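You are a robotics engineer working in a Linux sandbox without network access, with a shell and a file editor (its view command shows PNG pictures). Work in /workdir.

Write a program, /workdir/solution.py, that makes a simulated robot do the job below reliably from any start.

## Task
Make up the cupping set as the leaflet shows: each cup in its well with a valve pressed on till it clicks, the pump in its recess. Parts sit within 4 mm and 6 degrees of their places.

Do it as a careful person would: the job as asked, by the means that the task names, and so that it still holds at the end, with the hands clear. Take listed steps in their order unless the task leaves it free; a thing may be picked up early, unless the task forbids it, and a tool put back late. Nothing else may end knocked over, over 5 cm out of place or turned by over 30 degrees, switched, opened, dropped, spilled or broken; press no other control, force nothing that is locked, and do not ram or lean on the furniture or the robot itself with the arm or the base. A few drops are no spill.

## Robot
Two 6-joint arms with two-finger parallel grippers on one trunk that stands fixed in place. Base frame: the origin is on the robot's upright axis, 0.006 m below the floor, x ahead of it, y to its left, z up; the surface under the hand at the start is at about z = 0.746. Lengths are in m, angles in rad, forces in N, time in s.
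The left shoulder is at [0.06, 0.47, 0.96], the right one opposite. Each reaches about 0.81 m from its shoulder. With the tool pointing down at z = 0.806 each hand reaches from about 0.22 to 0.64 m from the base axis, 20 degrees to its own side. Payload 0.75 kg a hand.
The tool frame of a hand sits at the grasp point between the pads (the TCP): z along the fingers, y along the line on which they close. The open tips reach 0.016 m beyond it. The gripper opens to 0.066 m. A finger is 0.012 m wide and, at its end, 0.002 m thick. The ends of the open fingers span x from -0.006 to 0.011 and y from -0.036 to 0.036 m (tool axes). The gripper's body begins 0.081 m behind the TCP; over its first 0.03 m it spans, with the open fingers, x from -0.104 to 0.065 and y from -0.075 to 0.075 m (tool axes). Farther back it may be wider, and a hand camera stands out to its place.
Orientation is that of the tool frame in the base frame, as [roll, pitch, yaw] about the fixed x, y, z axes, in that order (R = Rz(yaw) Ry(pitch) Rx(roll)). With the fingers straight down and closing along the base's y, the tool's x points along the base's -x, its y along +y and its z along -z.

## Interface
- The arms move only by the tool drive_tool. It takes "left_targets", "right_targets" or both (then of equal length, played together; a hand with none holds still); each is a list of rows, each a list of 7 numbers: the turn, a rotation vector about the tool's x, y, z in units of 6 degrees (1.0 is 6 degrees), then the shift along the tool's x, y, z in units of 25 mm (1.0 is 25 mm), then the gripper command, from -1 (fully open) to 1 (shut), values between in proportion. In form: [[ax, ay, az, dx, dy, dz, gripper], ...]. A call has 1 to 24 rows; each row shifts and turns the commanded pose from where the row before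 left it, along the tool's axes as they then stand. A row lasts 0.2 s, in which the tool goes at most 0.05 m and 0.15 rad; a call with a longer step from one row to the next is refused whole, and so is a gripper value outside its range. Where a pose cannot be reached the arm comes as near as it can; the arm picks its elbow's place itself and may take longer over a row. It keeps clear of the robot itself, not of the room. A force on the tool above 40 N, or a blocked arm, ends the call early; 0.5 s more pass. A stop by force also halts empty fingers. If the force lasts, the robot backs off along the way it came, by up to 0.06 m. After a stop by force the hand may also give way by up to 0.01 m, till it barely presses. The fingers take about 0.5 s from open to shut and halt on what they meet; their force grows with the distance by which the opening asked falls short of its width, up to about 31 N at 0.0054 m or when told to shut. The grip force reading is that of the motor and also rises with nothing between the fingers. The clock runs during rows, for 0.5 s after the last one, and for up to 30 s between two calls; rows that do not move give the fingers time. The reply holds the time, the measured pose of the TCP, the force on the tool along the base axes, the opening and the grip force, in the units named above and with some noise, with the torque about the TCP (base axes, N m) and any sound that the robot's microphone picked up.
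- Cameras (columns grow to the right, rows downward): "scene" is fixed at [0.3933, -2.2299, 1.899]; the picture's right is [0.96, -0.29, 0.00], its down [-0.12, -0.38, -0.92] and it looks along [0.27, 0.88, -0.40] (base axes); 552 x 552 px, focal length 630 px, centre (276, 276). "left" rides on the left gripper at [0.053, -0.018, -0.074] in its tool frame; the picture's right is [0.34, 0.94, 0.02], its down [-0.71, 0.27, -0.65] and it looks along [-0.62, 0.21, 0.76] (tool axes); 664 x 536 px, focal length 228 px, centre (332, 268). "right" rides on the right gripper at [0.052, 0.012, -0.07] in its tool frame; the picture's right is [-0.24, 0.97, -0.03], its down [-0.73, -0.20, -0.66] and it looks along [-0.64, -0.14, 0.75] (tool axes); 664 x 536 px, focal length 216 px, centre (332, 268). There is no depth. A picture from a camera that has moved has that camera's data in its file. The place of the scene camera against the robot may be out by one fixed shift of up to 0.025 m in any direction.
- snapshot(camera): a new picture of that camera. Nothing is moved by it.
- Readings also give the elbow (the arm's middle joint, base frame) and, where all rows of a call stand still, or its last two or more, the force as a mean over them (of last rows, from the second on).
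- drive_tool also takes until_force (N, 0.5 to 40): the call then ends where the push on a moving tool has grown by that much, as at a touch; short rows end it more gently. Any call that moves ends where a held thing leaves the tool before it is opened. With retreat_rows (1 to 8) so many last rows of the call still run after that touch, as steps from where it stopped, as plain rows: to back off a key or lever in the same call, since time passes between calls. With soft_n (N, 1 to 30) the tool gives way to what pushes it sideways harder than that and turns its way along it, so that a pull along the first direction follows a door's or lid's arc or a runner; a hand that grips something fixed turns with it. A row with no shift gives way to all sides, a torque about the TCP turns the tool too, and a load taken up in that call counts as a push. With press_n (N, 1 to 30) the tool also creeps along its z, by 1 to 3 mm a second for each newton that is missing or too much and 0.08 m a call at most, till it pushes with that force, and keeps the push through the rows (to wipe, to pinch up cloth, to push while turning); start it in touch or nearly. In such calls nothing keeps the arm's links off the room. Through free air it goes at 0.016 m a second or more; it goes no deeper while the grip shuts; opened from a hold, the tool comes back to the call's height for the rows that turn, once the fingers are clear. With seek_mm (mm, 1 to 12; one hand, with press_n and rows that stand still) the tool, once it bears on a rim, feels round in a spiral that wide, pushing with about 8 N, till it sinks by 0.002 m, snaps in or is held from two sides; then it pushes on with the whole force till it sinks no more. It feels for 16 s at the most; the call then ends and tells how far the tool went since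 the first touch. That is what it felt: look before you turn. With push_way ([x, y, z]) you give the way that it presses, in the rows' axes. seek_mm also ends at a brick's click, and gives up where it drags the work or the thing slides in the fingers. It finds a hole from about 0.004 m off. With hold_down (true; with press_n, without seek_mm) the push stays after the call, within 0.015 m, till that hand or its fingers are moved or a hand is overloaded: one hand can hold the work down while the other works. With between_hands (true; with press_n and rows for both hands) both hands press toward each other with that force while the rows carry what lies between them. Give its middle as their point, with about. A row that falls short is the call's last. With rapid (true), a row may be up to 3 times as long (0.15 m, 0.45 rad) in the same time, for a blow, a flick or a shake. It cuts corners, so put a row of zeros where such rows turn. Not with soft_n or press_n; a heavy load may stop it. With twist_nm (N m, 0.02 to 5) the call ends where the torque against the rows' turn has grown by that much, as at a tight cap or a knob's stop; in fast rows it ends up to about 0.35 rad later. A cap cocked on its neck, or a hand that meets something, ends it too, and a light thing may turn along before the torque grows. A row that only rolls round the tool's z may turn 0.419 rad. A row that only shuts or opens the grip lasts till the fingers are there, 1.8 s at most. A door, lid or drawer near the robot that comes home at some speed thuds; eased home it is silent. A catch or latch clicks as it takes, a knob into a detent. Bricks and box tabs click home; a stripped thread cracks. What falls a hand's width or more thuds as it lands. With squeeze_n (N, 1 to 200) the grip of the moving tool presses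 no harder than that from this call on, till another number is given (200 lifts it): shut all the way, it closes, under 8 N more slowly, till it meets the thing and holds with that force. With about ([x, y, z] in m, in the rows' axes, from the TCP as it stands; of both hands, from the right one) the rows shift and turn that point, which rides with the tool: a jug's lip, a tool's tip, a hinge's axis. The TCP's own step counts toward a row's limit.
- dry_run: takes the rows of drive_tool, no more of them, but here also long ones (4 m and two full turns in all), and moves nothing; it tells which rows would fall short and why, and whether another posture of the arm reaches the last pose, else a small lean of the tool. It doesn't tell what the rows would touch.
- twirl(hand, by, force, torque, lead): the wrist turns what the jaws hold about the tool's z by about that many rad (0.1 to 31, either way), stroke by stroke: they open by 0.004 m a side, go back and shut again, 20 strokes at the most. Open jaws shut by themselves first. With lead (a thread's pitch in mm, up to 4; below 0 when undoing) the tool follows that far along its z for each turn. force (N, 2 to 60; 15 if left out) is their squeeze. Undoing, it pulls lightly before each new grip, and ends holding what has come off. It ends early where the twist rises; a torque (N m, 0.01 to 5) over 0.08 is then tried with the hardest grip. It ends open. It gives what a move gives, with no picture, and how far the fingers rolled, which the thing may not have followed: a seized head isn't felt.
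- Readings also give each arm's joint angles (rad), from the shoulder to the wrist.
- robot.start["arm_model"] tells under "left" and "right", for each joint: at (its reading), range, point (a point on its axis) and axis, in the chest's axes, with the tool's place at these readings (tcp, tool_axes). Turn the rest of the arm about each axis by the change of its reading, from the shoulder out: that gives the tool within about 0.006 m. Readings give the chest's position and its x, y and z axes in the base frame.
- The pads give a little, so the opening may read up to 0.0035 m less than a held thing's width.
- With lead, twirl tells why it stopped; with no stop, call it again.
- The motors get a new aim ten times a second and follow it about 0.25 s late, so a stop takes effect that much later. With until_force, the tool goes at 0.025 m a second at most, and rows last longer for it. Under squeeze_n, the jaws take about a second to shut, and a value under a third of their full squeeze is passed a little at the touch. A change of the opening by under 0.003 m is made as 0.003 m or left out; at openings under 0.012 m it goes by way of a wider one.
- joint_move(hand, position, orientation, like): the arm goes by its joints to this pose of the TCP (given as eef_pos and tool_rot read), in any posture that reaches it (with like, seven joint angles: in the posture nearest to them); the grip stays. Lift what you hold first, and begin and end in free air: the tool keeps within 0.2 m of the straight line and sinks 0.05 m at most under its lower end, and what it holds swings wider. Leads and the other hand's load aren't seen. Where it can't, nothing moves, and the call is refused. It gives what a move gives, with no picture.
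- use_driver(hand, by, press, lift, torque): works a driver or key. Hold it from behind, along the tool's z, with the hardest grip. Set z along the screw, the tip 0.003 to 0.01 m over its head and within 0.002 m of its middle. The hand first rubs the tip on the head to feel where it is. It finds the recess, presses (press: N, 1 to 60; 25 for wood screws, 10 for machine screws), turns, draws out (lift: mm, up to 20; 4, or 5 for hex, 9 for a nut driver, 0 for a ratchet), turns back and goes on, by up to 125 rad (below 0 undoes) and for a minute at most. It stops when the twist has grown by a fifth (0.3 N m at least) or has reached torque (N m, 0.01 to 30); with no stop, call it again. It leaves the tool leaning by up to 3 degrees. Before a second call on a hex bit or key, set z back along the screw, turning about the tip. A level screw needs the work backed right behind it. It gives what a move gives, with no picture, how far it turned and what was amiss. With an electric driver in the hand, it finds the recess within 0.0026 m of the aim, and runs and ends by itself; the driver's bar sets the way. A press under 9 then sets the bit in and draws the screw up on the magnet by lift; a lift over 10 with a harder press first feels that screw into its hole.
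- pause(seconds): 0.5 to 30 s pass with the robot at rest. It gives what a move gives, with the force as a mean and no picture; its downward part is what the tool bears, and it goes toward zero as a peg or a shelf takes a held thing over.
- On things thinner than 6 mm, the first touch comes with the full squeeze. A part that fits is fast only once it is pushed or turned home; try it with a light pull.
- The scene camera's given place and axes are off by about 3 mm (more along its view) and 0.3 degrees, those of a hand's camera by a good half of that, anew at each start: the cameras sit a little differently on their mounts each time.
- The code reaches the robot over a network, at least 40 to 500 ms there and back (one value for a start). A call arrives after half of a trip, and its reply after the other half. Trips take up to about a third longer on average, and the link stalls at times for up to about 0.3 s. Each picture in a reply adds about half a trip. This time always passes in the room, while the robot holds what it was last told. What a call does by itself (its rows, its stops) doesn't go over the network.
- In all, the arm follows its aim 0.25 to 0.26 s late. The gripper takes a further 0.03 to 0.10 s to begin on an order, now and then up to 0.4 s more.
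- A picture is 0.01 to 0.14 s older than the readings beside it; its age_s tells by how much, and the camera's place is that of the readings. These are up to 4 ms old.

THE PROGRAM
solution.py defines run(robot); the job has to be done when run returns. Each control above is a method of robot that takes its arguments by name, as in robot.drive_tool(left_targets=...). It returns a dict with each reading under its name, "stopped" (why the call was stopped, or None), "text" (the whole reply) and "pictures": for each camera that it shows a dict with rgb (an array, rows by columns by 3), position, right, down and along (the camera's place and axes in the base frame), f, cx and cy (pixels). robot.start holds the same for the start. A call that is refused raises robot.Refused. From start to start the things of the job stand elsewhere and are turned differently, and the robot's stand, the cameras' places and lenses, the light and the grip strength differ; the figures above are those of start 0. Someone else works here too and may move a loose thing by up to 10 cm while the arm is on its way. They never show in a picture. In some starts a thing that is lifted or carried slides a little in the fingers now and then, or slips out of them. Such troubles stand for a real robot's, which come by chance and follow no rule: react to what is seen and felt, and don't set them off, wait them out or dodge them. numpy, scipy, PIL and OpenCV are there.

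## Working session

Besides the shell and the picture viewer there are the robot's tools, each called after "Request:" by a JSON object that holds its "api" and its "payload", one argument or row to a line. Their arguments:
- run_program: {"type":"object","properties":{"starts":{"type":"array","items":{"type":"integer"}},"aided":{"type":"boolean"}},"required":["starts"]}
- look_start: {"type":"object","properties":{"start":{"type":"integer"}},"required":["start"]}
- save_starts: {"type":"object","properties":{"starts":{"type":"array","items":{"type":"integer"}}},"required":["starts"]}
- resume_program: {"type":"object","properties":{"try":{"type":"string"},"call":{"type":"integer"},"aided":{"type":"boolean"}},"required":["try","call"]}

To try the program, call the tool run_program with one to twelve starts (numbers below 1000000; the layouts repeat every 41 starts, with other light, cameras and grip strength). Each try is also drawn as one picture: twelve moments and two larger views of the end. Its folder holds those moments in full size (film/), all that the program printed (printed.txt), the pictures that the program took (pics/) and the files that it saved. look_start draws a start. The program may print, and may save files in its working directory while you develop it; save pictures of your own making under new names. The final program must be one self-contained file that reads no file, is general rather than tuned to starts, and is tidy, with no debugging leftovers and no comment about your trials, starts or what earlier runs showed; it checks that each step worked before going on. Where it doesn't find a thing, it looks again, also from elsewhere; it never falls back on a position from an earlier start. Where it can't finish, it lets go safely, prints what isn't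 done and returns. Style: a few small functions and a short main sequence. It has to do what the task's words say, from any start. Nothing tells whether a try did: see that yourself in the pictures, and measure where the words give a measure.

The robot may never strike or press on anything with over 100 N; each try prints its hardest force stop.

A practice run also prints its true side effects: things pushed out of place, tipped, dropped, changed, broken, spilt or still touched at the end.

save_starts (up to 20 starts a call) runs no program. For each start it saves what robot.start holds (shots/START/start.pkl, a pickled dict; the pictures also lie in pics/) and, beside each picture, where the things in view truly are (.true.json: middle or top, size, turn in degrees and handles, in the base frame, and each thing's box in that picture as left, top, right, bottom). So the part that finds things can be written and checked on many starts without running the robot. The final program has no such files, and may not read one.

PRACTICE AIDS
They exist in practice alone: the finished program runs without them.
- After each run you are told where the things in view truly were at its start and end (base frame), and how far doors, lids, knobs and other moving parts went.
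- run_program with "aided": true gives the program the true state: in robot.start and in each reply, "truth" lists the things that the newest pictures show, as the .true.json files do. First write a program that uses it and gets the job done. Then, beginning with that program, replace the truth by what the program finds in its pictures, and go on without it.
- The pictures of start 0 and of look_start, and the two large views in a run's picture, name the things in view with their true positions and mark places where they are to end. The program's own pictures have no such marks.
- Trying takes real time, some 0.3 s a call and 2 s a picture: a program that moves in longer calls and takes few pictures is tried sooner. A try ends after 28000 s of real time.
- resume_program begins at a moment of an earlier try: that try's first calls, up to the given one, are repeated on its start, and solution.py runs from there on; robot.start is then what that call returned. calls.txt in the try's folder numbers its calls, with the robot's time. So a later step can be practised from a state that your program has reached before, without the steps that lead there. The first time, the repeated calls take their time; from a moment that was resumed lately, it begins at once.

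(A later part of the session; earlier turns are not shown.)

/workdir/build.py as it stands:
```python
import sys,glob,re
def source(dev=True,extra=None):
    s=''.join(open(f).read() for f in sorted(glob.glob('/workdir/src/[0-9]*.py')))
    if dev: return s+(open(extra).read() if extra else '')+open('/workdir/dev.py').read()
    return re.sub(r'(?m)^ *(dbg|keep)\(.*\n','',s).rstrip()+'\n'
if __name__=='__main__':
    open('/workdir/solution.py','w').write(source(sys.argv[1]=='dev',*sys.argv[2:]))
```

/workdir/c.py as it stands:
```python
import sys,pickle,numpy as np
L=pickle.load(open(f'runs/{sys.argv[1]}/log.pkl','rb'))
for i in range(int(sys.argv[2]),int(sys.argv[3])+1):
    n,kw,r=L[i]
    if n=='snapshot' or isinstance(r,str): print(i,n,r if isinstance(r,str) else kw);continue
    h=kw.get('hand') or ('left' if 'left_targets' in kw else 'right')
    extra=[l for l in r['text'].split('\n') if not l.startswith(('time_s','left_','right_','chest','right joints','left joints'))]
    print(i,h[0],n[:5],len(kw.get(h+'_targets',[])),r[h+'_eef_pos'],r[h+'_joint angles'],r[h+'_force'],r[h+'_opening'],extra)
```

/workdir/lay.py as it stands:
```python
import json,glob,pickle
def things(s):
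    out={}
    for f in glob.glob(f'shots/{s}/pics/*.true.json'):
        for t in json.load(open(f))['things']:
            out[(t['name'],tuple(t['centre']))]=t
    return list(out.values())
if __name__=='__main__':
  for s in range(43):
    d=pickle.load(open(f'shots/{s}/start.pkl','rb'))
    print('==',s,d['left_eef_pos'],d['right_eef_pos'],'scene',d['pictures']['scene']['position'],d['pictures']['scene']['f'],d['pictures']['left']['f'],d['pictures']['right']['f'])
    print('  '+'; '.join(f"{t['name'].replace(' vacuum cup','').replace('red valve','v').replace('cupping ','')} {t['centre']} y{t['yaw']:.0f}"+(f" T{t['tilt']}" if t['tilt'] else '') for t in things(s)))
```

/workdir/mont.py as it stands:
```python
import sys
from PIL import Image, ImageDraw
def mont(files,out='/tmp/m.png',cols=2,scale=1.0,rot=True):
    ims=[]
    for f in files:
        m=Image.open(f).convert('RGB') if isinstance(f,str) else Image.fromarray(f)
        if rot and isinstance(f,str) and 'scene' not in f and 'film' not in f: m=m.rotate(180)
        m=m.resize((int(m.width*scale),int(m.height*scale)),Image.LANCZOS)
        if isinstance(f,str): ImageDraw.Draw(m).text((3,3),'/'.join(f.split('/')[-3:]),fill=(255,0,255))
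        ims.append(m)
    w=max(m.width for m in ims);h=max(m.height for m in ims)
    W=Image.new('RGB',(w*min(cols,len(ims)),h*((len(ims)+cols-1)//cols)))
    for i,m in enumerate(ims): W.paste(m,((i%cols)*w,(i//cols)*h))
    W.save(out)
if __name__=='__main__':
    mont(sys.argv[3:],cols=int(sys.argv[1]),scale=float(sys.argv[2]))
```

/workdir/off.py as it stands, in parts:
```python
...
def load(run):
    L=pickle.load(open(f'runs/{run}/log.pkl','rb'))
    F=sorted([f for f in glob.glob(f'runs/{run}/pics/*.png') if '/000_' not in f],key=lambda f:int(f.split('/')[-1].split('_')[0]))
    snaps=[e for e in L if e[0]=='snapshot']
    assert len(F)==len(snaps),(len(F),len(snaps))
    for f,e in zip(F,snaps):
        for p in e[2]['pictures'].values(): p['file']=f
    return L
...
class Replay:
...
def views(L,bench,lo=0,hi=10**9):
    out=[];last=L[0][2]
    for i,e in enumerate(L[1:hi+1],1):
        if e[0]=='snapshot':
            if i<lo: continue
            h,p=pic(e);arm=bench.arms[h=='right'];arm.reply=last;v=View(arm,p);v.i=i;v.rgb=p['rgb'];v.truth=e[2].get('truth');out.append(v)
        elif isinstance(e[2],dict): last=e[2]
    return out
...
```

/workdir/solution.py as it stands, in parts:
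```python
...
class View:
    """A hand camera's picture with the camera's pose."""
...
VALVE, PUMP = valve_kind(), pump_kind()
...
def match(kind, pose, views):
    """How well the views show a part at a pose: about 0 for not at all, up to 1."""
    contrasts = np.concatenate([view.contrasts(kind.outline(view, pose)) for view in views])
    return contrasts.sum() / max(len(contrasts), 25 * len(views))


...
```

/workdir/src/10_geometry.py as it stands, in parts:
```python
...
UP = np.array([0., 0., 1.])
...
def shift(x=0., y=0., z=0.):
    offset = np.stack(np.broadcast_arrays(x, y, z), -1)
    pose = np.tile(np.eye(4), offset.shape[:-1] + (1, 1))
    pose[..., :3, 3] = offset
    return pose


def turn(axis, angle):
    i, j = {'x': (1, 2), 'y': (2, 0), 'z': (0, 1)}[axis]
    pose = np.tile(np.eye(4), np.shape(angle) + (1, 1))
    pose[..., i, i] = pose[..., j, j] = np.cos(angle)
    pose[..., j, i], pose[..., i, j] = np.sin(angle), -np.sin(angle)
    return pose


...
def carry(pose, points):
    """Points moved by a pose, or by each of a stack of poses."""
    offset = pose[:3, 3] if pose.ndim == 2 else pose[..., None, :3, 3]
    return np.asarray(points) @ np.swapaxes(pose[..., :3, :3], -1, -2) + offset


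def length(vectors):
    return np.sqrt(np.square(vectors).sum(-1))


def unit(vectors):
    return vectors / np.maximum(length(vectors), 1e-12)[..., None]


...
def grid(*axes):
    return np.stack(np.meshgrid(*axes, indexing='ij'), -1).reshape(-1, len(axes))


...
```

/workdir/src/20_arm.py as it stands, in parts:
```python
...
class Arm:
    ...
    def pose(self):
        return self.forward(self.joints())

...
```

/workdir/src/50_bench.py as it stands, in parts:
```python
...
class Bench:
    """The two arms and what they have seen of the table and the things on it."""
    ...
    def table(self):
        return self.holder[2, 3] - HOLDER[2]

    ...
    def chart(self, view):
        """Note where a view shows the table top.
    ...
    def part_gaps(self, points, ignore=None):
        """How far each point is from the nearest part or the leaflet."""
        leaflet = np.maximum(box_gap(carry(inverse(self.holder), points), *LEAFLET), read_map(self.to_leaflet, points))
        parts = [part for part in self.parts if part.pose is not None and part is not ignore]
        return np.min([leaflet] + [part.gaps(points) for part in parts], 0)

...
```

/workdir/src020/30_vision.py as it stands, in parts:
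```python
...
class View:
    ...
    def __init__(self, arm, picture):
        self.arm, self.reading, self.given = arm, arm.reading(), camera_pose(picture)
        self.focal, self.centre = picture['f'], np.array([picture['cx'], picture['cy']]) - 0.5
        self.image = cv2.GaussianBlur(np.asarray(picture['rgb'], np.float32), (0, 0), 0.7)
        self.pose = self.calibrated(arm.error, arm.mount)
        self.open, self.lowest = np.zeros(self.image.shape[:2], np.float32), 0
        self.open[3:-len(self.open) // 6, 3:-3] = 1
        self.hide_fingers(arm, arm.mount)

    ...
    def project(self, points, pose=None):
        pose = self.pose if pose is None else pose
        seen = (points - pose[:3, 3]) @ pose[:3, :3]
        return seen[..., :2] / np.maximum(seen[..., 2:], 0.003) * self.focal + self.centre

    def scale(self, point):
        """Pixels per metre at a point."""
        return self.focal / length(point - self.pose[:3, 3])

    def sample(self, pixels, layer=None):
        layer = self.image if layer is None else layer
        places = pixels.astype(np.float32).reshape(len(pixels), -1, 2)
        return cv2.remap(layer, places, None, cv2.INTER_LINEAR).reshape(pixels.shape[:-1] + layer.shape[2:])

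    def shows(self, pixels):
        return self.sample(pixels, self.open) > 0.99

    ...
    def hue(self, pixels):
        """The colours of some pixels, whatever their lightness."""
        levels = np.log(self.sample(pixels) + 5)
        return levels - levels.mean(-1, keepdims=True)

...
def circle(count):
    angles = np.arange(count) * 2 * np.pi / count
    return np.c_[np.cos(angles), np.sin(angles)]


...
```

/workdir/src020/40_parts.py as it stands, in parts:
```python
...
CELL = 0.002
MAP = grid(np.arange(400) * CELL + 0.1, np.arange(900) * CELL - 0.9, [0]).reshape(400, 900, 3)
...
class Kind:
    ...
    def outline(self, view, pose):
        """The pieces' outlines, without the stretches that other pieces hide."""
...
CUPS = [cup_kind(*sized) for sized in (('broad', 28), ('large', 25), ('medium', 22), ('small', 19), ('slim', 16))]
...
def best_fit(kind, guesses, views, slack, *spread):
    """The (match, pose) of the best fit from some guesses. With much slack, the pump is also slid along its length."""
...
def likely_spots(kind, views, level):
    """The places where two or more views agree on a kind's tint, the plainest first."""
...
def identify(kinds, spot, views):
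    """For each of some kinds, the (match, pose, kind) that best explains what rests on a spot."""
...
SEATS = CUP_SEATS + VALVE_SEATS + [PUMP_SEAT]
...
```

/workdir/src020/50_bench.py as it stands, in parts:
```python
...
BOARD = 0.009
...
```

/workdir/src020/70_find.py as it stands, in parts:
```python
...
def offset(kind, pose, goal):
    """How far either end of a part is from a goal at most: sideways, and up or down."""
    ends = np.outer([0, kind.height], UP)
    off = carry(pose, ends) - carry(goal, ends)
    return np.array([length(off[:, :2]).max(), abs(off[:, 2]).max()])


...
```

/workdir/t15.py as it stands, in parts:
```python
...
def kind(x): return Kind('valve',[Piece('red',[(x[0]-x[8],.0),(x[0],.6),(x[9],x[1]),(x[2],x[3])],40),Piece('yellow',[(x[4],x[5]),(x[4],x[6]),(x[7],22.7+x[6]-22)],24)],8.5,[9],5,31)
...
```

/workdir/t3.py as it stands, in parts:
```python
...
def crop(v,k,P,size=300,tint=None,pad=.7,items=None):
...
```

```bash
cd /workdir && cat > state.py <<'E'
# state.py RUN CALL : replay a try with its own code and save the bench's knowledge at that call
import sys,pickle
import off
run_,stop=sys.argv[1],int(sys.argv[2])
G={};exec(open(f'runs/{run_}/solution.py').read(),G)
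B=[];init=G['Bench'].__init__
def ini(s,r): init(s,r);B.append(s)
G['Bench'].__init__=ini
try: G['run'](off.Replay(off.load(run_),stop))
except off.End as e: print('end',e)
b=B[0]
S=dict(holder=b.holder,seen=b.seen,bare=b.bare,green=[b.green[a] for a in b.arms],
  arms=[dict(error=a.error,mount=a.mount,given_mount=a.given_mount,lag=a.lag,command=a.command,opening=a.opening,span=a.span,taken_at=a.taken_at,hold=a.hold) for a in b.arms],
  held=[b.parts.index(a.part) if a.part else None for a in b.arms],
  parts=[dict(pose=p.pose,last_seen=p.last_seen,failures=p.failures,moves=p.moves) for p in b.parts],
  seats=[G['SEATS'].index(p.seat) if p.seat else None for p in b.parts])
pickle.dump(S,open(f'states/{run_}_{stop}.pkl','wb'))
print(G['NOTES'][-2:])
E
mkdir -p states; (python3 state.py 020_start17 87 & python3 state.py 020_start65 135; wait); python3 c.py 020_start17 79 92 | cut -c1-200
```

```text
Setback: the medium cup slipped out of the fingers.
cpu 18 calls 88
end 88
['[75] shut 0.0425 0.044 13.1', '[82] SETBACK the medium cup slipped out of the fingers']
Setback: the medium cup slipped out of the fingers.
cpu 27 calls 136
end 136
['[126] shut 0.0418 0.044 12.4', '[130] SETBACK the medium cup slipped out of the fingers']
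79 l drive 8 [0.5974, 0.009, 1.0285] [0.698, 0.721, 0.0, 0.867, 0.072, 0.579, -0.047] [-5.3, 4.7, -0.9] 0.0425 []
80 l drive 16 [0.5942, 0.0084, 0.8507] [0.702, 0.984, 0.0, 0.846, 0.072, 0.581, -0.047] [3.5, -2.7, -0.4] 0.0022 ['heard: thud', 'stopped in row 12 (left hand): the held thing left the tool; the comma
81 l drive 3 [0.5934, 0.0094, 0.8493] [0.702, 0.984, 0.0, 0.846, 0.068, 0.59, -0.047] [-2.8, 2.8, -1.3] 0.0 []
82 l drive 3 [0.5931, 0.0091, 0.8493] [0.702, 0.984, 0.0, 0.846, 0.072, 0.59, -0.047] [-0.6, 1.0, 0.2] 0.0429 []
83 l drive 8 [0.5934, 0.0099, 0.913] [0.7, 0.899, 0.0, 0.81, 0.063, 0.689, -0.038] [0.7, -0.3, -2.3] 0.0429 []
84 l joint 0 [0.5924, 0.0102, 0.9066] [0.702, 0.906, 0.0, 0.81, 0.063, 0.693, -0.038] [0.8, -0.2, 0.9] 0.0429 []
85 l drive 3 [0.5925, 0.0105, 0.9048] [0.702, 0.909, 0.0, 0.81, 0.061, 0.693, -0.038] [-1.0, 1.2, 0.4] 0.0659 []
86 r joint 0 [0.338, -0.4782, 1.0598] [0.009, -0.309, 0.0, 1.897, -0.054, 1.492, 0.075] [-0.7, -0.5, 0.4] 0.0659 []
87 r drive 3 [0.338, -0.4782, 1.0598] [0.009, -0.309, 0.0, 1.897, -0.054, 1.492, 0.075] [0.7, -0.4, 0.5] 0.0659 []
88 l drive 22 [0.3346, 0.4612, 1.0578] [-0.023, -0.305, 0.0, 1.901, 0.075, 1.508, -0.051] [2.9, -0.5, 2.2] 0.0659 []
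89 r drive 23 [0.4915, -0.0111, 0.938] [0.92, 0.82, 0.0, 0.771, -0.358, 1.211, 2.67] [-2.7, -5.5, -0.2] 0.0659 []
90 snapshot {'camera': 'right'}
91 r drive 24 [0.5326, -0.0513, 0.9237] [0.733, 0.819, 0.0, 0.791, -0.03, 1.166, -0.78] [-0.8, -0.2, -2.3] 0.0659 []
92 r drive 12 [0.5508, -0.0672, 0.9316] [0.658, 0.805, 0.0, 0.803, 0.101, 1.138, -2.129] [4.2, 3.8, 0.2] 0.0659 []
```

```bash
cd /workdir && cat >> dev.py <<'E'
def restore(bench, S):
    bench.holder, bench.seen, bench.bare = S['holder'], S['seen'], S['bare']
    bench.green = dict(zip(bench.arms, S['green']))
    for arm, d, held in zip(bench.arms, S['arms'], S['held']):
        vars(arm).update(d); arm.part = None if held is None else bench.parts[held]
    for part, d, seat in zip(bench.parts, S['parts'], S['seats']):
        vars(part).update(d); part.seat = None if seat is None else SEATS[seat]
E
cat > t28.py <<'E'
import sys
from t3 import *
def setup(run_,at,hi):
    L=load(run_);b=Bench(Replay(L));restore(b,pickle.load(open(f'states/{run_}_{at}.pkl','rb')));V=views(L,b,at,hi);b.chart(V[0]);return L,b,V
if __name__=='__main__':
  ims=[]
  for run_,at,hi in(('020_start17',87,134),('020_start65',135,185)):
    L,b,V=setup(run_,at,hi);k=CUPS[2]
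    t=[t for v in V for t in v.truth if 'medium' in t['name']][0];c=np.array(t['centre']);print(run_,t,len(V),b.parts[2].last_seen)
    for n in range(2,len(V)+1,2):
        s=likely_spots(k,V[n-2:n],b.table()+BOARD);s2=likely_spots(k,V[:n],b.table()+BOARD)
        f=lambda s:(len(s),int(length(s-c).argmin()),round(length((s-c)[:,:2]).min()*1000),round(b.part_gaps(s)[length(s-c).argmin()]*1000)) if len(s) else None
        print(n,[round(length(v.pose[:3,3]-c),2) for v in V[n-2:n]],f(s),f(s2))
E
python3 t28.py
```

```text
020_start17 {'name': 'medium vacuum cup', 'centre': [0.57, 0.07, 0.779], 'size': [0.044, 0.044, 0.064], 'yaw': 85.0, 'tilt': 126, 'foot_top_z': [0.736, 0.822]} 16 [ 0.6 -0.   0.8]
2 [np.float64(0.26), np.float64(0.3)] (7, 0, 0, 168) (7, 0, 0, 168)
4 [np.float64(0.36), np.float64(0.36)] (7, 0, 4, 172) (16, 0, 2, 170)
6 [np.float64(0.25), np.float64(0.21)] (7, 0, 6, 162) (20, 0, 0, 168)
8 [np.float64(0.32), np.float64(0.46)] (3, 1, 280, 9) (21, 0, 2, 168)
10 [np.float64(0.3), np.float64(0.3)] (7, 0, 3, 170) (26, 0, 2, 170)
12 [np.float64(0.44), np.float64(0.5)] (4, 2, 376, 217) (31, 0, 0, 168)
14 [np.float64(0.45), np.float64(0.35)] (3, 2, 257, 13) (35, 0, 0, 168)
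16 [np.float64(0.46), np.float64(0.6)] None (36, 0, 0, 168)
020_start65 {'name': 'medium vacuum cup', 'centre': [0.644, 0.159, 0.764], 'size': [0.044, 0.044, 0.064], 'yaw': -125.0, 'tilt': 91, 'foot_top_z': [0.737, 0.792]} 16 [0.5 0.3 0.8]
2 [np.float64(0.4), np.float64(0.39)] (5, 0, 8, 153) (5, 0, 8, 153)
4 [np.float64(0.34), np.float64(0.4)] (5, 1, 26, 152) (9, 0, 9, 150)
6 [np.float64(0.47), np.float64(0.36)] (2, 0, 190, 132) (11, 0, 5, 146)
8 [np.float64(0.27), np.float64(0.31)] (6, 0, 9, 144) (15, 0, 7, 146)
10 [np.float64(0.56), np.float64(0.57)] (4, 3, 305, 20) (21, 0, 7, 146)
12 [np.float64(0.59), np.float64(0.52)] (3, 0, 269, -11) (23, 0, 7, 146)
14 [np.float64(0.36), np.float64(0.28)] (1, 0, 30, 163) (22, 0, 5, 146)
16 [np.float64(0.38), np.float64(0.59)] (7, 5, 238, -4) (29, 0, 7, 144)
```

```bash
cd /workdir && cat > t29.py <<'E'
from t28 import *
ims=[]
for run_,at,hi in(('020_start17',87,134),('020_start65',135,185)):
    L,b,V=setup(run_,at,hi);k=CUPS[2]
    t=[t for v in V for t in v.truth if 'medium' in t['name']][0];c=np.array(t['centre'])
    for n in (2,4,6,8,10):
        spot=likely_spots(k,V[:n],b.table()+BOARD)[0]
        W=sorted([v for v in V[:n] if v.shows(v.project(spot[None]))],key=lambda v:length(v.pose[:3,3]-spot))[:3]
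        t0=time.time();R=[]
        for tilt in (0,45,90,135,180):
            G=shift(*spot[:2],b.table()+.035)@turn('z',np.linspace(0,2*np.pi,10 if tilt%180 else 1,endpoint=False))@turn('y',np.radians(tilt))@shift(z=-k.middle)
            s,P=best_fit(k,G,W,0.011);s,P=best_fit(k,[P],W,0.005);R.append((s,P,tilt))
        print(run_,n,round(time.time()-t0,1),[(tl,round(s,2),round(np.degrees(np.arccos(P[2,2]))),round(1000*length(carry(P,.032*UP)-c))) for s,P,tl in R])
        s,P,_=max(R,key=first);print('   kinds',[round(best_fit(kk,[P],W,.005)[0],2) for kk in CUPS])
        ims+=[crop(v,k,P,260) for v in W[:1]]
mont(ims,cols=5)
E
python3 t29.py | sed 's/np.float64//g; s/np.float32//g'
```

```text
020_start17 2 0.5 [(0, (0.42), 10, 25), (45, (0.45), 49, 8), (90, (0.5), 95, 11), (135, (0.65), 126, 10), (180, (0.31), 158, 10)]
   kinds [(0.46), (0.45), (0.66), (0.5), (0.37)]
020_start17 4 0.7 [(0, (0.29), 3, 14), (45, (0.47), 55, 12), (90, (0.49), 95, 11), (135, (0.66), 126, 10), (180, (0.29), 162, 10)]
   kinds [(0.44), (0.44), (0.66), (0.52), (0.39)]
020_start17 6 0.7 [(0, (0.48), 6, 14), (45, (0.54), 52, 13), (90, (0.73), 125, 11), (135, (0.74), 125, 11), (180, (0.3), 165, 9)]
   kinds [(0.28), (0.5), (0.73), (0.47), (0.39)]
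020_start17 8 0.7 [(0, (0.47), 5, 14), (45, (0.49), 55, 9), (90, (0.74), 125, 11), (135, (0.74), 125, 11), (180, (0.3), 165, 9)]
   kinds [(0.31), (0.52), (0.74), (0.48), (0.38)]
020_start17 10 0.7 [(0, (0.37), 14, 14), (45, (0.53), 52, 13), (90, (0.45), 105, 9), (135, (0.74), 125, 11), (180, (0.29), 165, 9)]
   kinds [(0.31), (0.47), (0.74), (0.49), (0.38)]
020_start65 2 0.5 [(0, (0.52), 11, 20), (45, (0.64), 63, 24), (90, (0.86), 90, 5), (135, (0.61), 141, 6), (180, (0.62), 163, 5)]
   kinds [(0.45), (0.61), (0.86), (0.84), (0.65)]
020_start65 4 0.7 [(0, (0.47), 24, 19), (45, (0.69), 84, 25), (90, (0.81), 88, 6), (135, (0.58), 138, 7), (180, (0.53), 163, 5)]
   kinds [(0.42), (0.56), (0.81), (0.75), (0.57)]
020_start65 6 0.8 [(0, (0.35), 7, 19), (45, (0.7), 84, 25), (90, (0.82), 88, 6), (135, (0.62), 130, 15), (180, (0.53), 163, 5)]
   kinds [(0.42), (0.57), (0.82), (0.75), (0.57)]
020_start65 8 0.8 [(0, (0.51), 8, 22), (45, (0.63), 71, 23), (90, (0.88), 91, 6), (135, (0.59), 118, 22), (180, (0.56), 163, 10)]
   kinds [(0.43), (0.53), (0.88), (0.78), (0.62)]
020_start65 10 0.8 [(0, (0.51), 8, 22), (45, (0.63), 71, 23), (90, (0.88), 91, 6), (135, (0.59), 118, 22), (180, (0.56), 163, 10)]
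   kinds [(0.43), (0.53), (0.88), (0.78), (0.62)]
```

View /tmp/m.png

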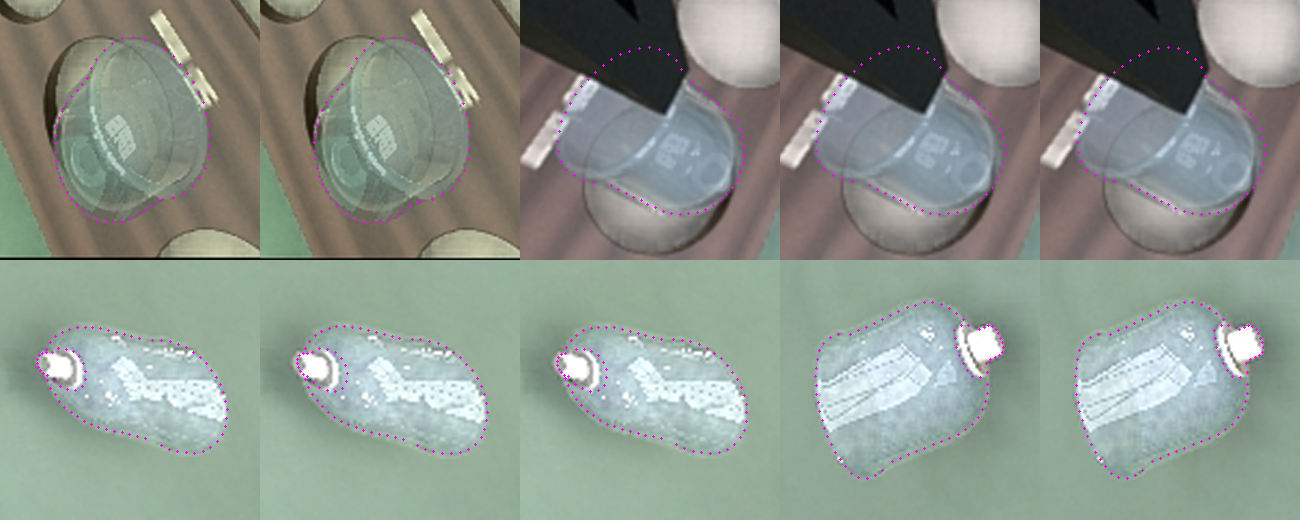

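```bash
cd /workdir && cat > t30.py <<'E'
from t28 import *
for run_,at,hi in(('020_start17',87,134),('020_start65',135,185)):
    L,b,V=setup(run_,at,hi)
    T={t['name']:t for v in V for t in v.truth};print({n:t['centre'] for n,t in T.items() if 'valve' not in n and 'cup' not in n})
    for k in (CUPS[0],CUPS[2],CUPS[4],VALVE,PUMP):
        out=[]
        for n in (4,16):
          spots=likely_spots(k,V[:n],b.table()+BOARD)
          for spot in spots[b.part_gaps(spots)>0][:5]:
            W=sorted([v for v in V[:n] if v.shows(v.project(spot[None]))],key=lambda v:length(v.pose[:3,3]-spot))[:3]
            if len(W)<2: continue
            G=np.concatenate([shift(*spot[:2],b.table()+.008+k.radius)@turn('z',np.linspace(0,2*np.pi,10 if tilt%180 else 1,endpoint=False))@turn('y',np.radians(tilt))@shift(z=-k.middle) for tilt in (0,45,90,135)])
            s,P=best_fit(k,G,W,min(0.003 + 0.12 * k.height, 0.018) if k is not PUMP else .005);s,P=best_fit(k,[P],W,0.005);c=carry(P,k.middle*UP)
            t=min(T.values(),key=lambda t:length(c-t['centre']))
            if b.part_gaps(c[None])>.003: out.append(f"{s:.2f} {t['name'][:10]} {length(c-t['centre'])*1000:.0f}")
        print(run_,k.name,sorted(out,reverse=True)[:7])
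E
cat > t31.py <<'E'
import sys,pickle
import off,numpy as np
run_,stop=sys.argv[1],int(sys.argv[2])
G={'KEEP':True};exec(open(f'runs/{run_}/solution.py').read(),G)
G['print']=lambda *a:None
try: G['run'](off.Replay(off.load(run_),stop))
except off.End as e: pass
out=[]
for i,tag,k,P,W in G['KEPT']:
    if tag=='refine' and k in G['CUPS'] and len(W)==2 and W[0][0].arm is W[1][0].arm:
        V=[v for v,_ in W];S=[G['best_fit'](kk,[P],V,.005)[0] for kk in G['CUPS']];j=G['CUPS'].index(k)
        out.append(f'{k.name[:2]} {S[j]:.2f}/{max(S[:j]+S[j+1:]):.2f}'+'L'*int(P[2,2]<.5))
print(run_,' '.join(out))
E
python3 t30.py & (for r in 019_start105 019_start22 019_start31 019_start35 019_start4 019_start8 019_start9 020_start25 020_start28 020_start33 020_start6 020_start7; do python3 t31.py $r 230; done); wait
```

```text
019_start105 sl 0.61/0.43 sl 0.79/0.52 sm 0.93/0.57 me 0.91/0.67 me 0.40/0.43 la 0.91/0.62
{'hand pump': [0.611, -0.265, 0.771]}
020_start17 broad cup ['0.57 large vacu 41', '0.46 medium vac 10', '0.45 medium vac 7', '0.31 cupping se 206', '0.24 small vacu 414', '0.16 cupping ho 403']
020_start17 medium cup ['0.73 medium vac 7', '0.50 medium vac 7', '0.37 red valve 399', '0.19 cupping ho 402']
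020_start17 slim cup ['0.49 medium vac 7', '0.44 red valve 391', '0.35 medium vac 7', '0.21 red valve 273']
020_start17 valve ['0.50 small vacu 46', '0.49 broad vacu 70', '0.43 small vacu 46', '0.43 broad vacu 55', '0.37 vacuum cup 131', '0.26 vacuum cup 118']
020_start17 pump []
{'hand pump': [0.366, -0.395, 0.767]}
020_start65 broad cup ['0.48 medium vac 21', '0.44 large vacu 141', '0.39 medium vac 12', '0.23 vacuum cup 127', '0.18 slim vacuu 234', '0.18 slim vacuu 229', '0.16 cupping ho 289']
020_start65 medium cup ['0.84 medium vac 10', '0.81 medium vac 10', '0.27 vacuum cup 120', '0.25 slim vacuu 227', '0.21 slim vacuu 213', '0.20 slim vacuu 115', '0.18 slim vacuu 228']
020_start65 slim cup ['0.66 medium vac 13', '0.57 medium vac 17', '0.53 broad vacu 130', '0.51 large vacu 136', '0.27 vacuum cup 127', '0.27 slim vacuu 221', '0.18 small vacu 270']
020_start65 valve ['0.73 large vacu 33', '0.54 small vacu 86', '0.49 broad vacu 49', '0.47 small vacu 86', '0.44 cupping ho 93', '0.43 cupping ho 83', '0.35 broad vacu 48']
020_start65 pump ['0.20 medium vac 17', '0.17 medium vac 20']
019_start22 me 0.89/0.65 la 0.93/0.68 sm 0.94/0.62 br 0.89/0.70 sl 0.98/0.61 sl 0.85/0.47
019_start31 me 0.94/0.68 sm 0.89/0.67 la 0.93/0.63 la 0.95/0.62 sl 0.96/0.55 sl 0.77/0.41 br 0.94/0.62
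019_start35 br 0.77/0.64 la 0.94/0.61 la 0.63/0.52 me 0.95/0.65 me 0.59/0.47 sm 0.67/0.56 sm 0.65/0.54
019_start4 la 0.94/0.64 me 0.93/0.60 me 0.82/0.60 br 0.88/0.64 sm 0.92/0.59
019_start8 br 0.88/0.60 la 0.24/0.28 la 0.95/0.66 me 0.93/0.54 me 0.60/0.53 sm 0.94/0.69 sl 0.87/0.45
019_start9 la 0.94/0.70 la 0.93/0.65 me 0.91/0.64 br 0.89/0.67 sm 0.82/0.61 sm 0.74/0.60 sl 0.92/0.49
020_start25 br 0.88/0.64 br 0.78/0.55 la 0.94/0.61 la 0.84/0.57 me 0.95/0.61 me 0.84/0.58 sm 0.93/0.58
020_start28 me 0.94/0.58 sm 0.85/0.58 sm 0.87/0.66 la 0.92/0.65 sl 0.95/0.56 sl 0.89/0.51 br 0.92/0.60
020_start33 me 0.81/0.59 sm 0.81/0.57 la 0.84/0.60 sl 0.89/0.51 sl 0.77/0.46 br 0.80/0.54
020_start6 br 0.91/0.63 br 0.82/0.59 la 0.84/0.62 la 0.34/0.32 la 0.80/0.59 me 0.17/0.22 me 0.95/0.62 me 0.82/0.63
020_start7 me 0.88/0.54 la 0.92/0.57 sm 0.83/0.61 sm 0.69/0.63 br 0.90/0.63 sl 0.88/0.42 sl 0.70/0.35
```

```bash
cd /workdir && cat > t32.py <<'E'
import sys,pickle
import off,numpy as np
# saves the close looks of a try: (call, kind, pose, [(rgb,pose,open,focal,centre,side)])
run_,stop=sys.argv[1],int(sys.argv[2])
G={'KEEP':True};exec(open(f'runs/{run_}/solution.py').read(),G)
G['print']=lambda *a:None
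init=G['View'].__init__
def ini(s,arm,p): init(s,arm,p);s.file=p['file']
G['View'].__init__=ini
try: G['run'](off.Replay(off.load(run_),stop))
except off.End as e: pass
out=[]
for i,tag,k,P,W in G['KEPT']:
    out.append((i,tag,k.name,P,[dict(file=v.file,pose=p,open=np.packbits(v.open>0),focal=v.focal,centre=v.centre,side=v.arm.side,lowest=v.lowest) for v,p in W]))
pickle.dump(out,open(f'states/kept_{run_}.pkl','wb'))
E
(for r in 019_start105 019_start22 019_start31 019_start35 019_start4 019_start8; do python3 t32.py $r 330; done) & (for r in 019_start9 020_start25 020_start28 020_start33 020_start6 020_start7; do python3 t32.py $r 330; done); wait
cat > t33.py <<'E'
from t3 import *
KINDS={k.name:k for k in CUPS+[VALVE,PUMP]}
def kview(d):
    v=View.__new__(View);vars(v).update(d);v.rgb=np.array(Image.open(d['file']).convert('RGB'));v.image=cv2.GaussianBlur(np.asarray(v.rgb,np.float32),(0,0),.7)
    v.open=np.unpackbits(d['open'])[:v.rgb[...,0].size].reshape(v.rgb.shape[:2]).astype(np.float32);return v
def kept(test):
    for f in sorted(glob.glob('states/kept_*.pkl')):
        for i,tag,name,P,W in pickle.load(open(f,'rb')):
            if test(tag,name,W): yield f[12:-4],i,KINDS[name],P,[kview(d) for d in W]
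if __name__=='__main__':
    R=[]
    for r,i,k,P,V in kept(lambda tag,name,W:tag=='refine' and 'cup' in name and len(W)==2 and W[0]['side']==W[1]['side']):
        s=match(k,P,V)
        if .45<s<.72: print(r,i,k.name,round(s,2));R+=[crop(v,k,P,200,t) for v in V for t in (None,'clear')]
    mont(R,cols=8)
E
python3 t33.py
```

```text
019_start105 54 slim cup 0.61
019_start35 104 large cup 0.62
019_start35 166 medium cup 0.59
019_start35 200 small cup 0.67
019_start35 220 small cup 0.63
019_start35 283 slim cup 0.61
019_start8 150 medium cup 0.6
019_start8 239 slim cup 0.59
020_start7 141 small cup 0.7
020_start7 225 slim cup 0.7
```

View /tmp/m.png

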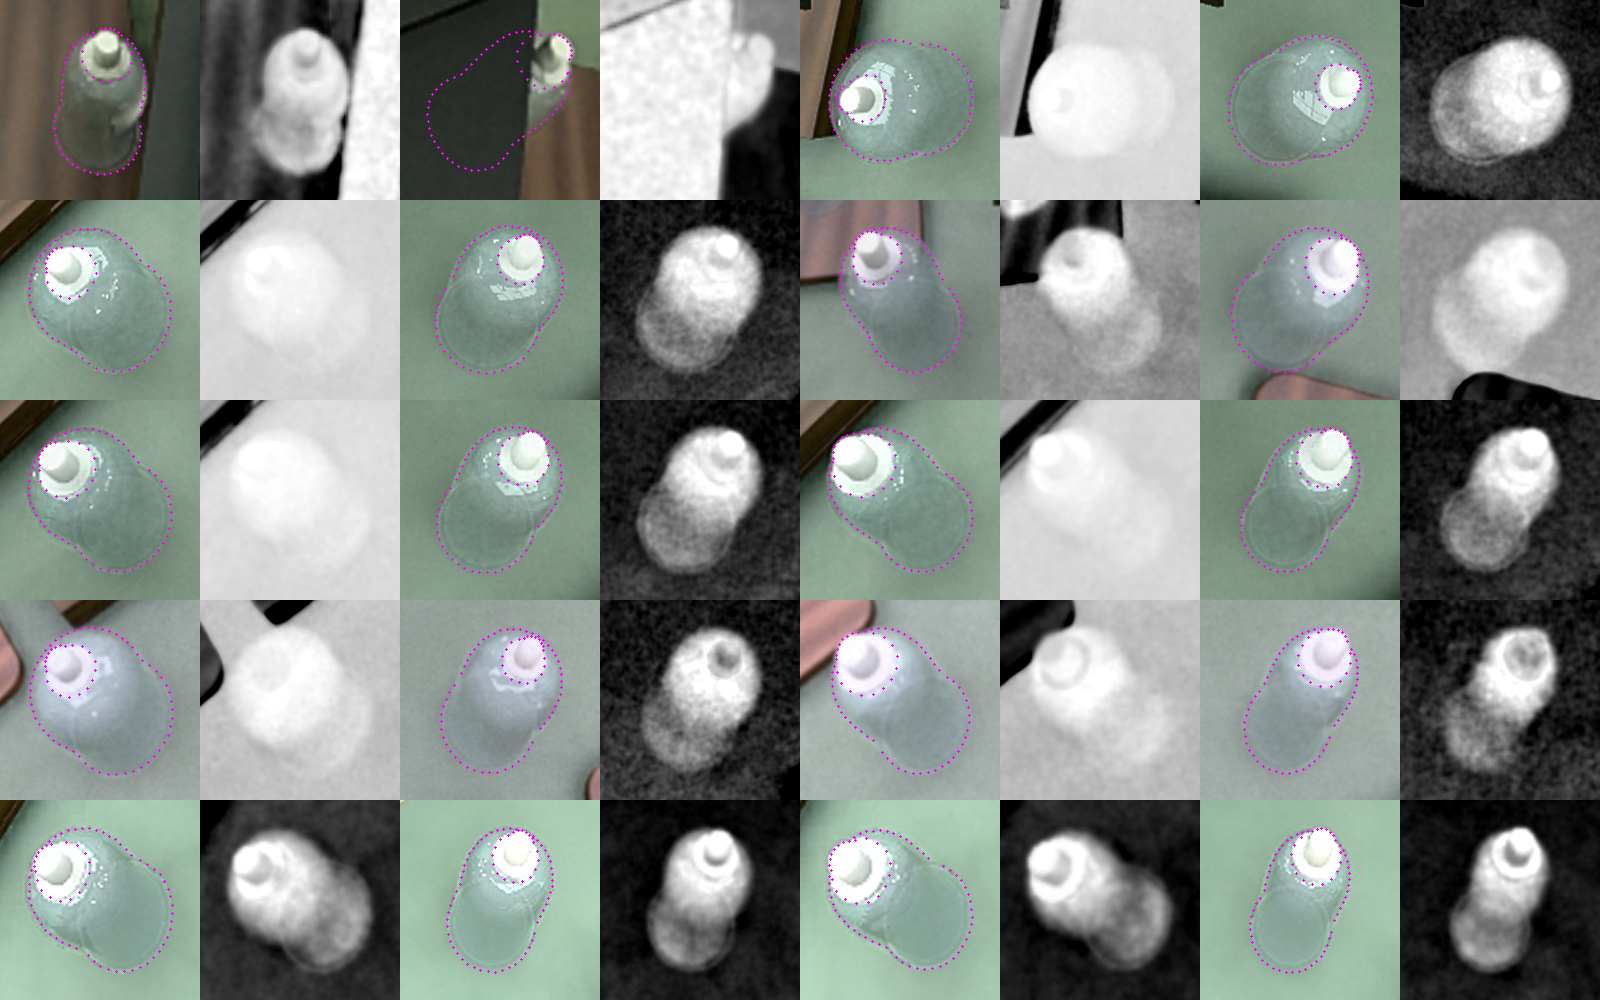

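```bash
cd /workdir && cat > t34.py <<'E'
from t33 import *
import off
old=View.falls
def variant(a,c):
    def falls(self,pixels,name):
        f=old(self,pixels,name)
        if name=='clear':
            col=self.sample(pixels);f=f+a*np.tanh(f/c)*length(col[:,:-2]-col[:,2:])
        return f
    return falls
def v2(a):
    def falls(self,pixels,name):
        return old(self,pixels,name)*(a if name=='clear' else 1)
    return falls
VAR={'old':old,'x2':v2(2),'.5/3':variant(.5,3),'1/3':variant(1,3),'1/6':variant(1,6)}
R={n:[] for n in VAR};meta=[]
for r,i,k,P,V in kept(lambda tag,name,W:tag=='refine' and 'cup' in name and len(W)==2):
    View.falls=old
    if match(k,P,V)<.45: continue
    meta.append((r,i,V[0].side==V[1].side));j=CUPS.index(k)
    for n,f in VAR.items():
        View.falls=f
        s,Q=best_fit(k,[shift(.002,-.002,.001)@P],V,.006)
        other=max(best_fit(kk,[Q],V,.005)[0] for kk in CUPS[max(j-1,0):j+2] if kk is not k)
        false=max(best_fit(k,[shift(*d)@P],V,.008)[0] for d in .035*circle(4))
        R[n].append((s,other,false,*offset(k,Q,P)*1000))
same=np.array([m[2] for m in meta])
np.set_printoptions(precision=2)
for n,r in R.items():
  for sel in (same,~same):
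    a=np.array(r)[sel];print(n,len(a),'true',np.percentile(a[:,0],[0,5,15,50]),'margin',np.percentile(a[:,0]-a[:,1],[0,5,50]),'false',np.percentile(a[:,2],[50,90,100]),'shift',a[:,3:].mean(0))
E
python3 t34.py
```

```text
old 91 true [0.59 0.62 0.77 0.88] margin [0.07 0.12 0.28] false [0.21 0.25 0.34] shift [0.11 0.06]
old 59 true [0.62 0.65 0.73 0.8 ] margin [0.05 0.11 0.19] false [0.3  0.43 0.57] shift [0.59 0.21]
x2 91 true [0.62 0.74 0.87 0.92] margin [0.08 0.14 0.26] false [0.23 0.3  0.33] shift [0.12 0.06]
x2 59 true [0.64 0.68 0.73 0.81] margin [-0.02  0.08  0.19] false [0.29 0.4  0.5 ] shift [0.67 0.25]
.5/3 91 true [0.62 0.71 0.82 0.9 ] margin [0.03 0.08 0.23] false [0.23 0.28 0.34] shift [0.23 0.2 ]
.5/3 59 true [0.61 0.65 0.73 0.8 ] margin [-0.06  0.08  0.17] false [0.3  0.43 0.53] shift [1.05 0.33]
1/3 91 true [0.61 0.72 0.8  0.89] margin [0.03 0.07 0.21] false [0.24 0.29 0.36] shift [0.32 0.32]
1/3 59 true [0.61 0.64 0.73 0.79] margin [-0.05  0.06  0.14] false [0.31 0.41 0.55] shift [1.05 0.32]
1/6 91 true [0.61 0.71 0.82 0.89] margin [0.03 0.08 0.23] false [0.23 0.27 0.35] shift [0.27 0.27]
1/6 59 true [0.62 0.65 0.73 0.8 ] margin [-0.09  0.08  0.16] false [0.3  0.45 0.54] shift [1.11 0.35]
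```

```bash
cd /workdir && cat > t35.py <<'E'
from t33 import *
def strength(kind, views, level,sc):
    points = MAP + (level + (0.032 if kind in CUPS else kind.radius - 0.003)) * UP
    size, total, count = np.sqrt(kind.radius * kind.middle) / CELL, 0, 0
    for view in views:
        pixels = view.project(points)
        shown = view.shows(pixels) & (unit(view.pose[:3, 3] - points)[..., 2] > 0.4)
        tint = view.tint(pixels, kind.pieces[0].tint)
        rich = shown * np.tanh(np.maximum(tint - np.percentile(tint[shown], 70), 0) / sc)
        total += shown * (cv2.GaussianBlur(rich, (0, 0), 0.5 * size) - cv2.GaussianBlur(rich, (0, 0), 2 * size))
        count += shown
    strength = cv2.GaussianBlur(total / (count + 1) * (count > 1), (0, 0), 0.3 * size)
    peaks = (strength == ndimage.maximum_filter(strength, int(1.5 * size))) & (strength > 0.01)
    return points[peaks],strength[peaks]
out={}
for r,i,k,P,V in kept(lambda tag,name,W:tag=='refine' and 'cup' in name and len(W)==2 and W[0]['side']==W[1]['side']):
    if match(k,P,V)<.45: continue
    c=carry(P,k.middle*UP);p,s=strength(k,V,c[2]-.02,40);near=length((p-c)[:,:2])<.015
    out.setdefault(r,[]).append(f"{s[near].max() if near.any() else 0:.2f}/{s[~near].max() if (~near).any() else 0:.2f}")
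for r in out: print(r,*out[r])
E
python3 t35.py
```

```text
019_start105 0.16/0.33 0.24/0.29 0.24/0.31 0.27/0.35 0.26/0.34 0.32/0.23 0.30/0.02
019_start22 0.32/0.26 0.31/0.38 0.30/0.34 0.36/0.02 0.24/0.17 0.27/0.00
019_start31 0.32/0.07 0.27/0.34 0.30/0.37 0.33/0.14 0.26/0.40 0.27/0.23 0.36/0.29
019_start35 0.29/0.21 0.26/0.14 0.27/0.28 0.25/0.13 0.25/0.22 0.22/0.18 0.23/0.20 0.22/0.12 0.21/0.30
019_start4 0.15/0.22 0.00/0.19 0.32/0.27 0.18/0.08 0.20/0.09 0.30/0.13 0.10/0.12 0.28/0.14
019_start8 0.31/0.16 0.25/0.18 0.29/0.13 0.24/0.19 0.22/0.03 0.25/0.01 0.19/0.04
019_start9 0.18/0.22 0.19/0.22 0.18/0.18 0.21/0.19 0.18/0.20 0.27/0.08 0.14/0.22 0.23/0.11
020_start25 0.38/0.30 0.37/0.15 0.37/0.21 0.36/0.32 0.37/0.25 0.34/0.33 0.37/0.20 0.33/0.16 0.35/0.27 0.31/0.17
020_start28 0.29/0.28 0.28/0.31 0.33/0.34 0.30/0.37 0.26/0.36 0.30/0.38 0.38/0.30
020_start33 0.27/0.25 0.27/0.26 0.28/0.33 0.22/0.05 0.27/0.15 0.32/0.21
020_start6 0.31/0.29 0.35/0.31 0.31/0.22 0.33/0.28 0.30/0.20 0.30/0.30 0.27/0.30 0.26/0.11 0.25/0.07
020_start7 0.22/0.28 0.26/0.29 0.21/0.31 0.25/0.25 0.29/0.02 0.21/0.16 0.22/0.31
```

```bash
cd /workdir && cat > t36.py <<'E'
from t28 import *
ims=[]
for run_,at,hi in(('020_start17',87,134),('020_start65',135,185)):
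    L,b,V=setup(run_,at,hi);k=VALVE
    for n in (4,16):
          spots=likely_spots(k,V[:n],b.table()+BOARD)
          for spot in spots[b.part_gaps(spots)>0][:5]:
            W=sorted([v for v in V[:n] if v.shows(v.project(spot[None]))],key=lambda v:length(v.pose[:3,3]-spot))[:3]
            if len(W)<2: continue
            G=np.concatenate([shift(*spot[:2],b.table()+.008+k.radius)@turn('z',np.linspace(0,2*np.pi,10 if tilt%180 else 1,endpoint=False))@turn('y',np.radians(tilt))@shift(z=-k.middle) for tilt in (0,45,90,135)])
            s,P=best_fit(k,G,W,min(0.003 + 0.12 * k.height, 0.018));s,P=best_fit(k,[P],W,0.005)
            if s>.48: print(s,identify([k],np.r_[spot[:2],b.table()+.006],V[:n])[0][0]);ims+=[crop(v,k,P,200,pad=2) for v in W[:2]]
mont(ims,cols=6)
E
python3 t36.py
```

```text
0.503533826831266 0.5741248355941024
0.485570265750409 0.43471234085857224
0.543378980867353 0.4516257390482099
0.4947943308269884 0.5212552344065544
0.7346697209606645 0.6962090730365804
```

View /tmp/m.png

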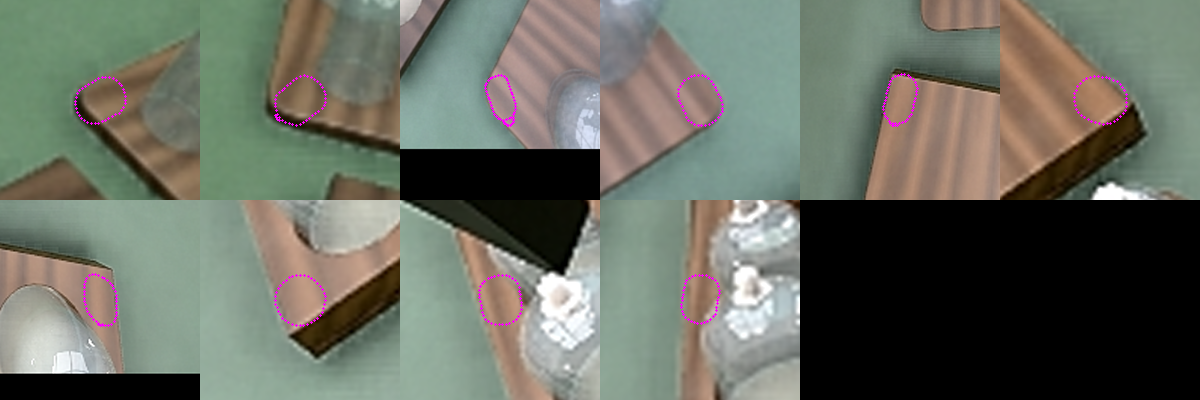

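```bash
cd /workdir && cat > t37.py <<'E'
from t33 import *
out={}
for r,i,k,P,V in kept(lambda tag,name,W:name=='valve'):
    if match(k,P,V)<.45: continue
    for v in V:
        pts,n,_=k.outline(v,P)[0]
        if not len(pts): continue
        px=v.project(pts)-2*n*max(1,.0008*v.scale(pts[0]));sh=v.shows(px)
        if sh.sum()>10: out.setdefault(r,[]).append(np.percentile((v.hue(px)@[1,-1,0])[sh],[20,50]))
np.set_printoptions(precision=2)
for r in out: print(r,len(out[r]),np.min(out[r],0),np.median(out[r],0))
out={}
for r,i,k,P,V in kept(lambda tag,name,W:tag=='refine' and 'cup' in name):
    for v in V:
        h=v.hue(grid(np.arange(5,660,4.),np.arange(5,440,4.)))@[1,-1,0];h=h[h>.15]
        if len(h)>200: out.setdefault(r,[]).append(np.percentile(h,[50,80,90]))
for r in out: print('wood',r,len(out[r]),np.median(out[r],0),np.max(out[r],0))
E
python3 t37.py
```

```text
019_start105 5 [1.11 1.31] [1.15 1.33]
019_start22 31 [0.43 0.72] [0.86 1.06]
019_start31 23 [0.46 0.86] [1.09 1.27]
019_start35 5 [1.   1.16] [1.07 1.23]
019_start8 22 [0.71 0.81] [0.86 1.14]
019_start9 17 [0.54 0.71] [0.71 0.95]
020_start25 2 [0.66 0.9 ] [0.69 1.03]
020_start28 19 [0.73 1.17] [1.25 1.49]
020_start33 31 [0.46 0.75] [0.82 1.12]
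020_start7 23 [0.63 0.85] [0.91 1.06]
wood 019_start105 47 [0.19 0.24 0.28] [0.21 0.3  0.34]
wood 019_start22 40 [0.19 0.22 0.24] [0.27 0.33 0.36]
wood 019_start31 45 [0.23 0.28 0.31] [0.28 0.36 0.4 ]
wood 019_start35 55 [0.21 0.26 0.31] [0.24 0.35 0.39]
wood 019_start4 50 [0.26 0.29 0.32] [0.29 0.39 0.5 ]
wood 019_start8 47 [0.23 0.28 0.32] [0.29 0.35 0.37]
wood 019_start9 50 [0.27 0.32 0.35] [0.3  0.37 0.45]
wood 020_start25 60 [0.2  0.29 0.35] [0.29 0.37 0.42]
wood 020_start28 45 [0.21 0.26 0.29] [0.34 0.39 0.42]
wood 020_start33 40 [0.18 0.23 0.29] [0.26 0.31 0.36]
wood 020_start6 57 [0.25 0.31 0.34] [0.32 0.35 0.39]
wood 020_start7 45 [0.21 0.25 0.27] [0.25 0.29 0.34]
```

```bash
cd /workdir && cat > t38.py <<'E'
from t28 import *
ims=[]
for run_,at,hi in(('020_start17',87,134),('020_start65',135,185)):
    L,b,V=setup(run_,at,hi)
    for v in V: b.chart(v)
    im=np.dstack([(b.to_leaflet<0)*255,(b.room>0)*200,(b.inland>0)*120+(b.seen>0)*80]).astype(np.uint8)
    for p in carry(b.holder, grid(np.arange(-0.55, 0.6, 0.1), np.arange(-0.2, 0.2, 0.09), [0])):
        q=(p[:2]-MAP[0,0,:2])/CELL;cv2.circle(im,(int(q[1]),int(q[0])),3,(255,255,255),-1)
    for a in b.arms:
        q=(a.base[:2,3]-MAP[0,0,:2])/CELL;cv2.circle(im,(int(q[1]),int(q[0])),int(.73/CELL),(255,255,0),1)
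    ims.append(np.ascontiguousarray(im[::-1,::-1]))
mont(ims,cols=1)
E
python3 t38.py
```

```text
(no output)
```

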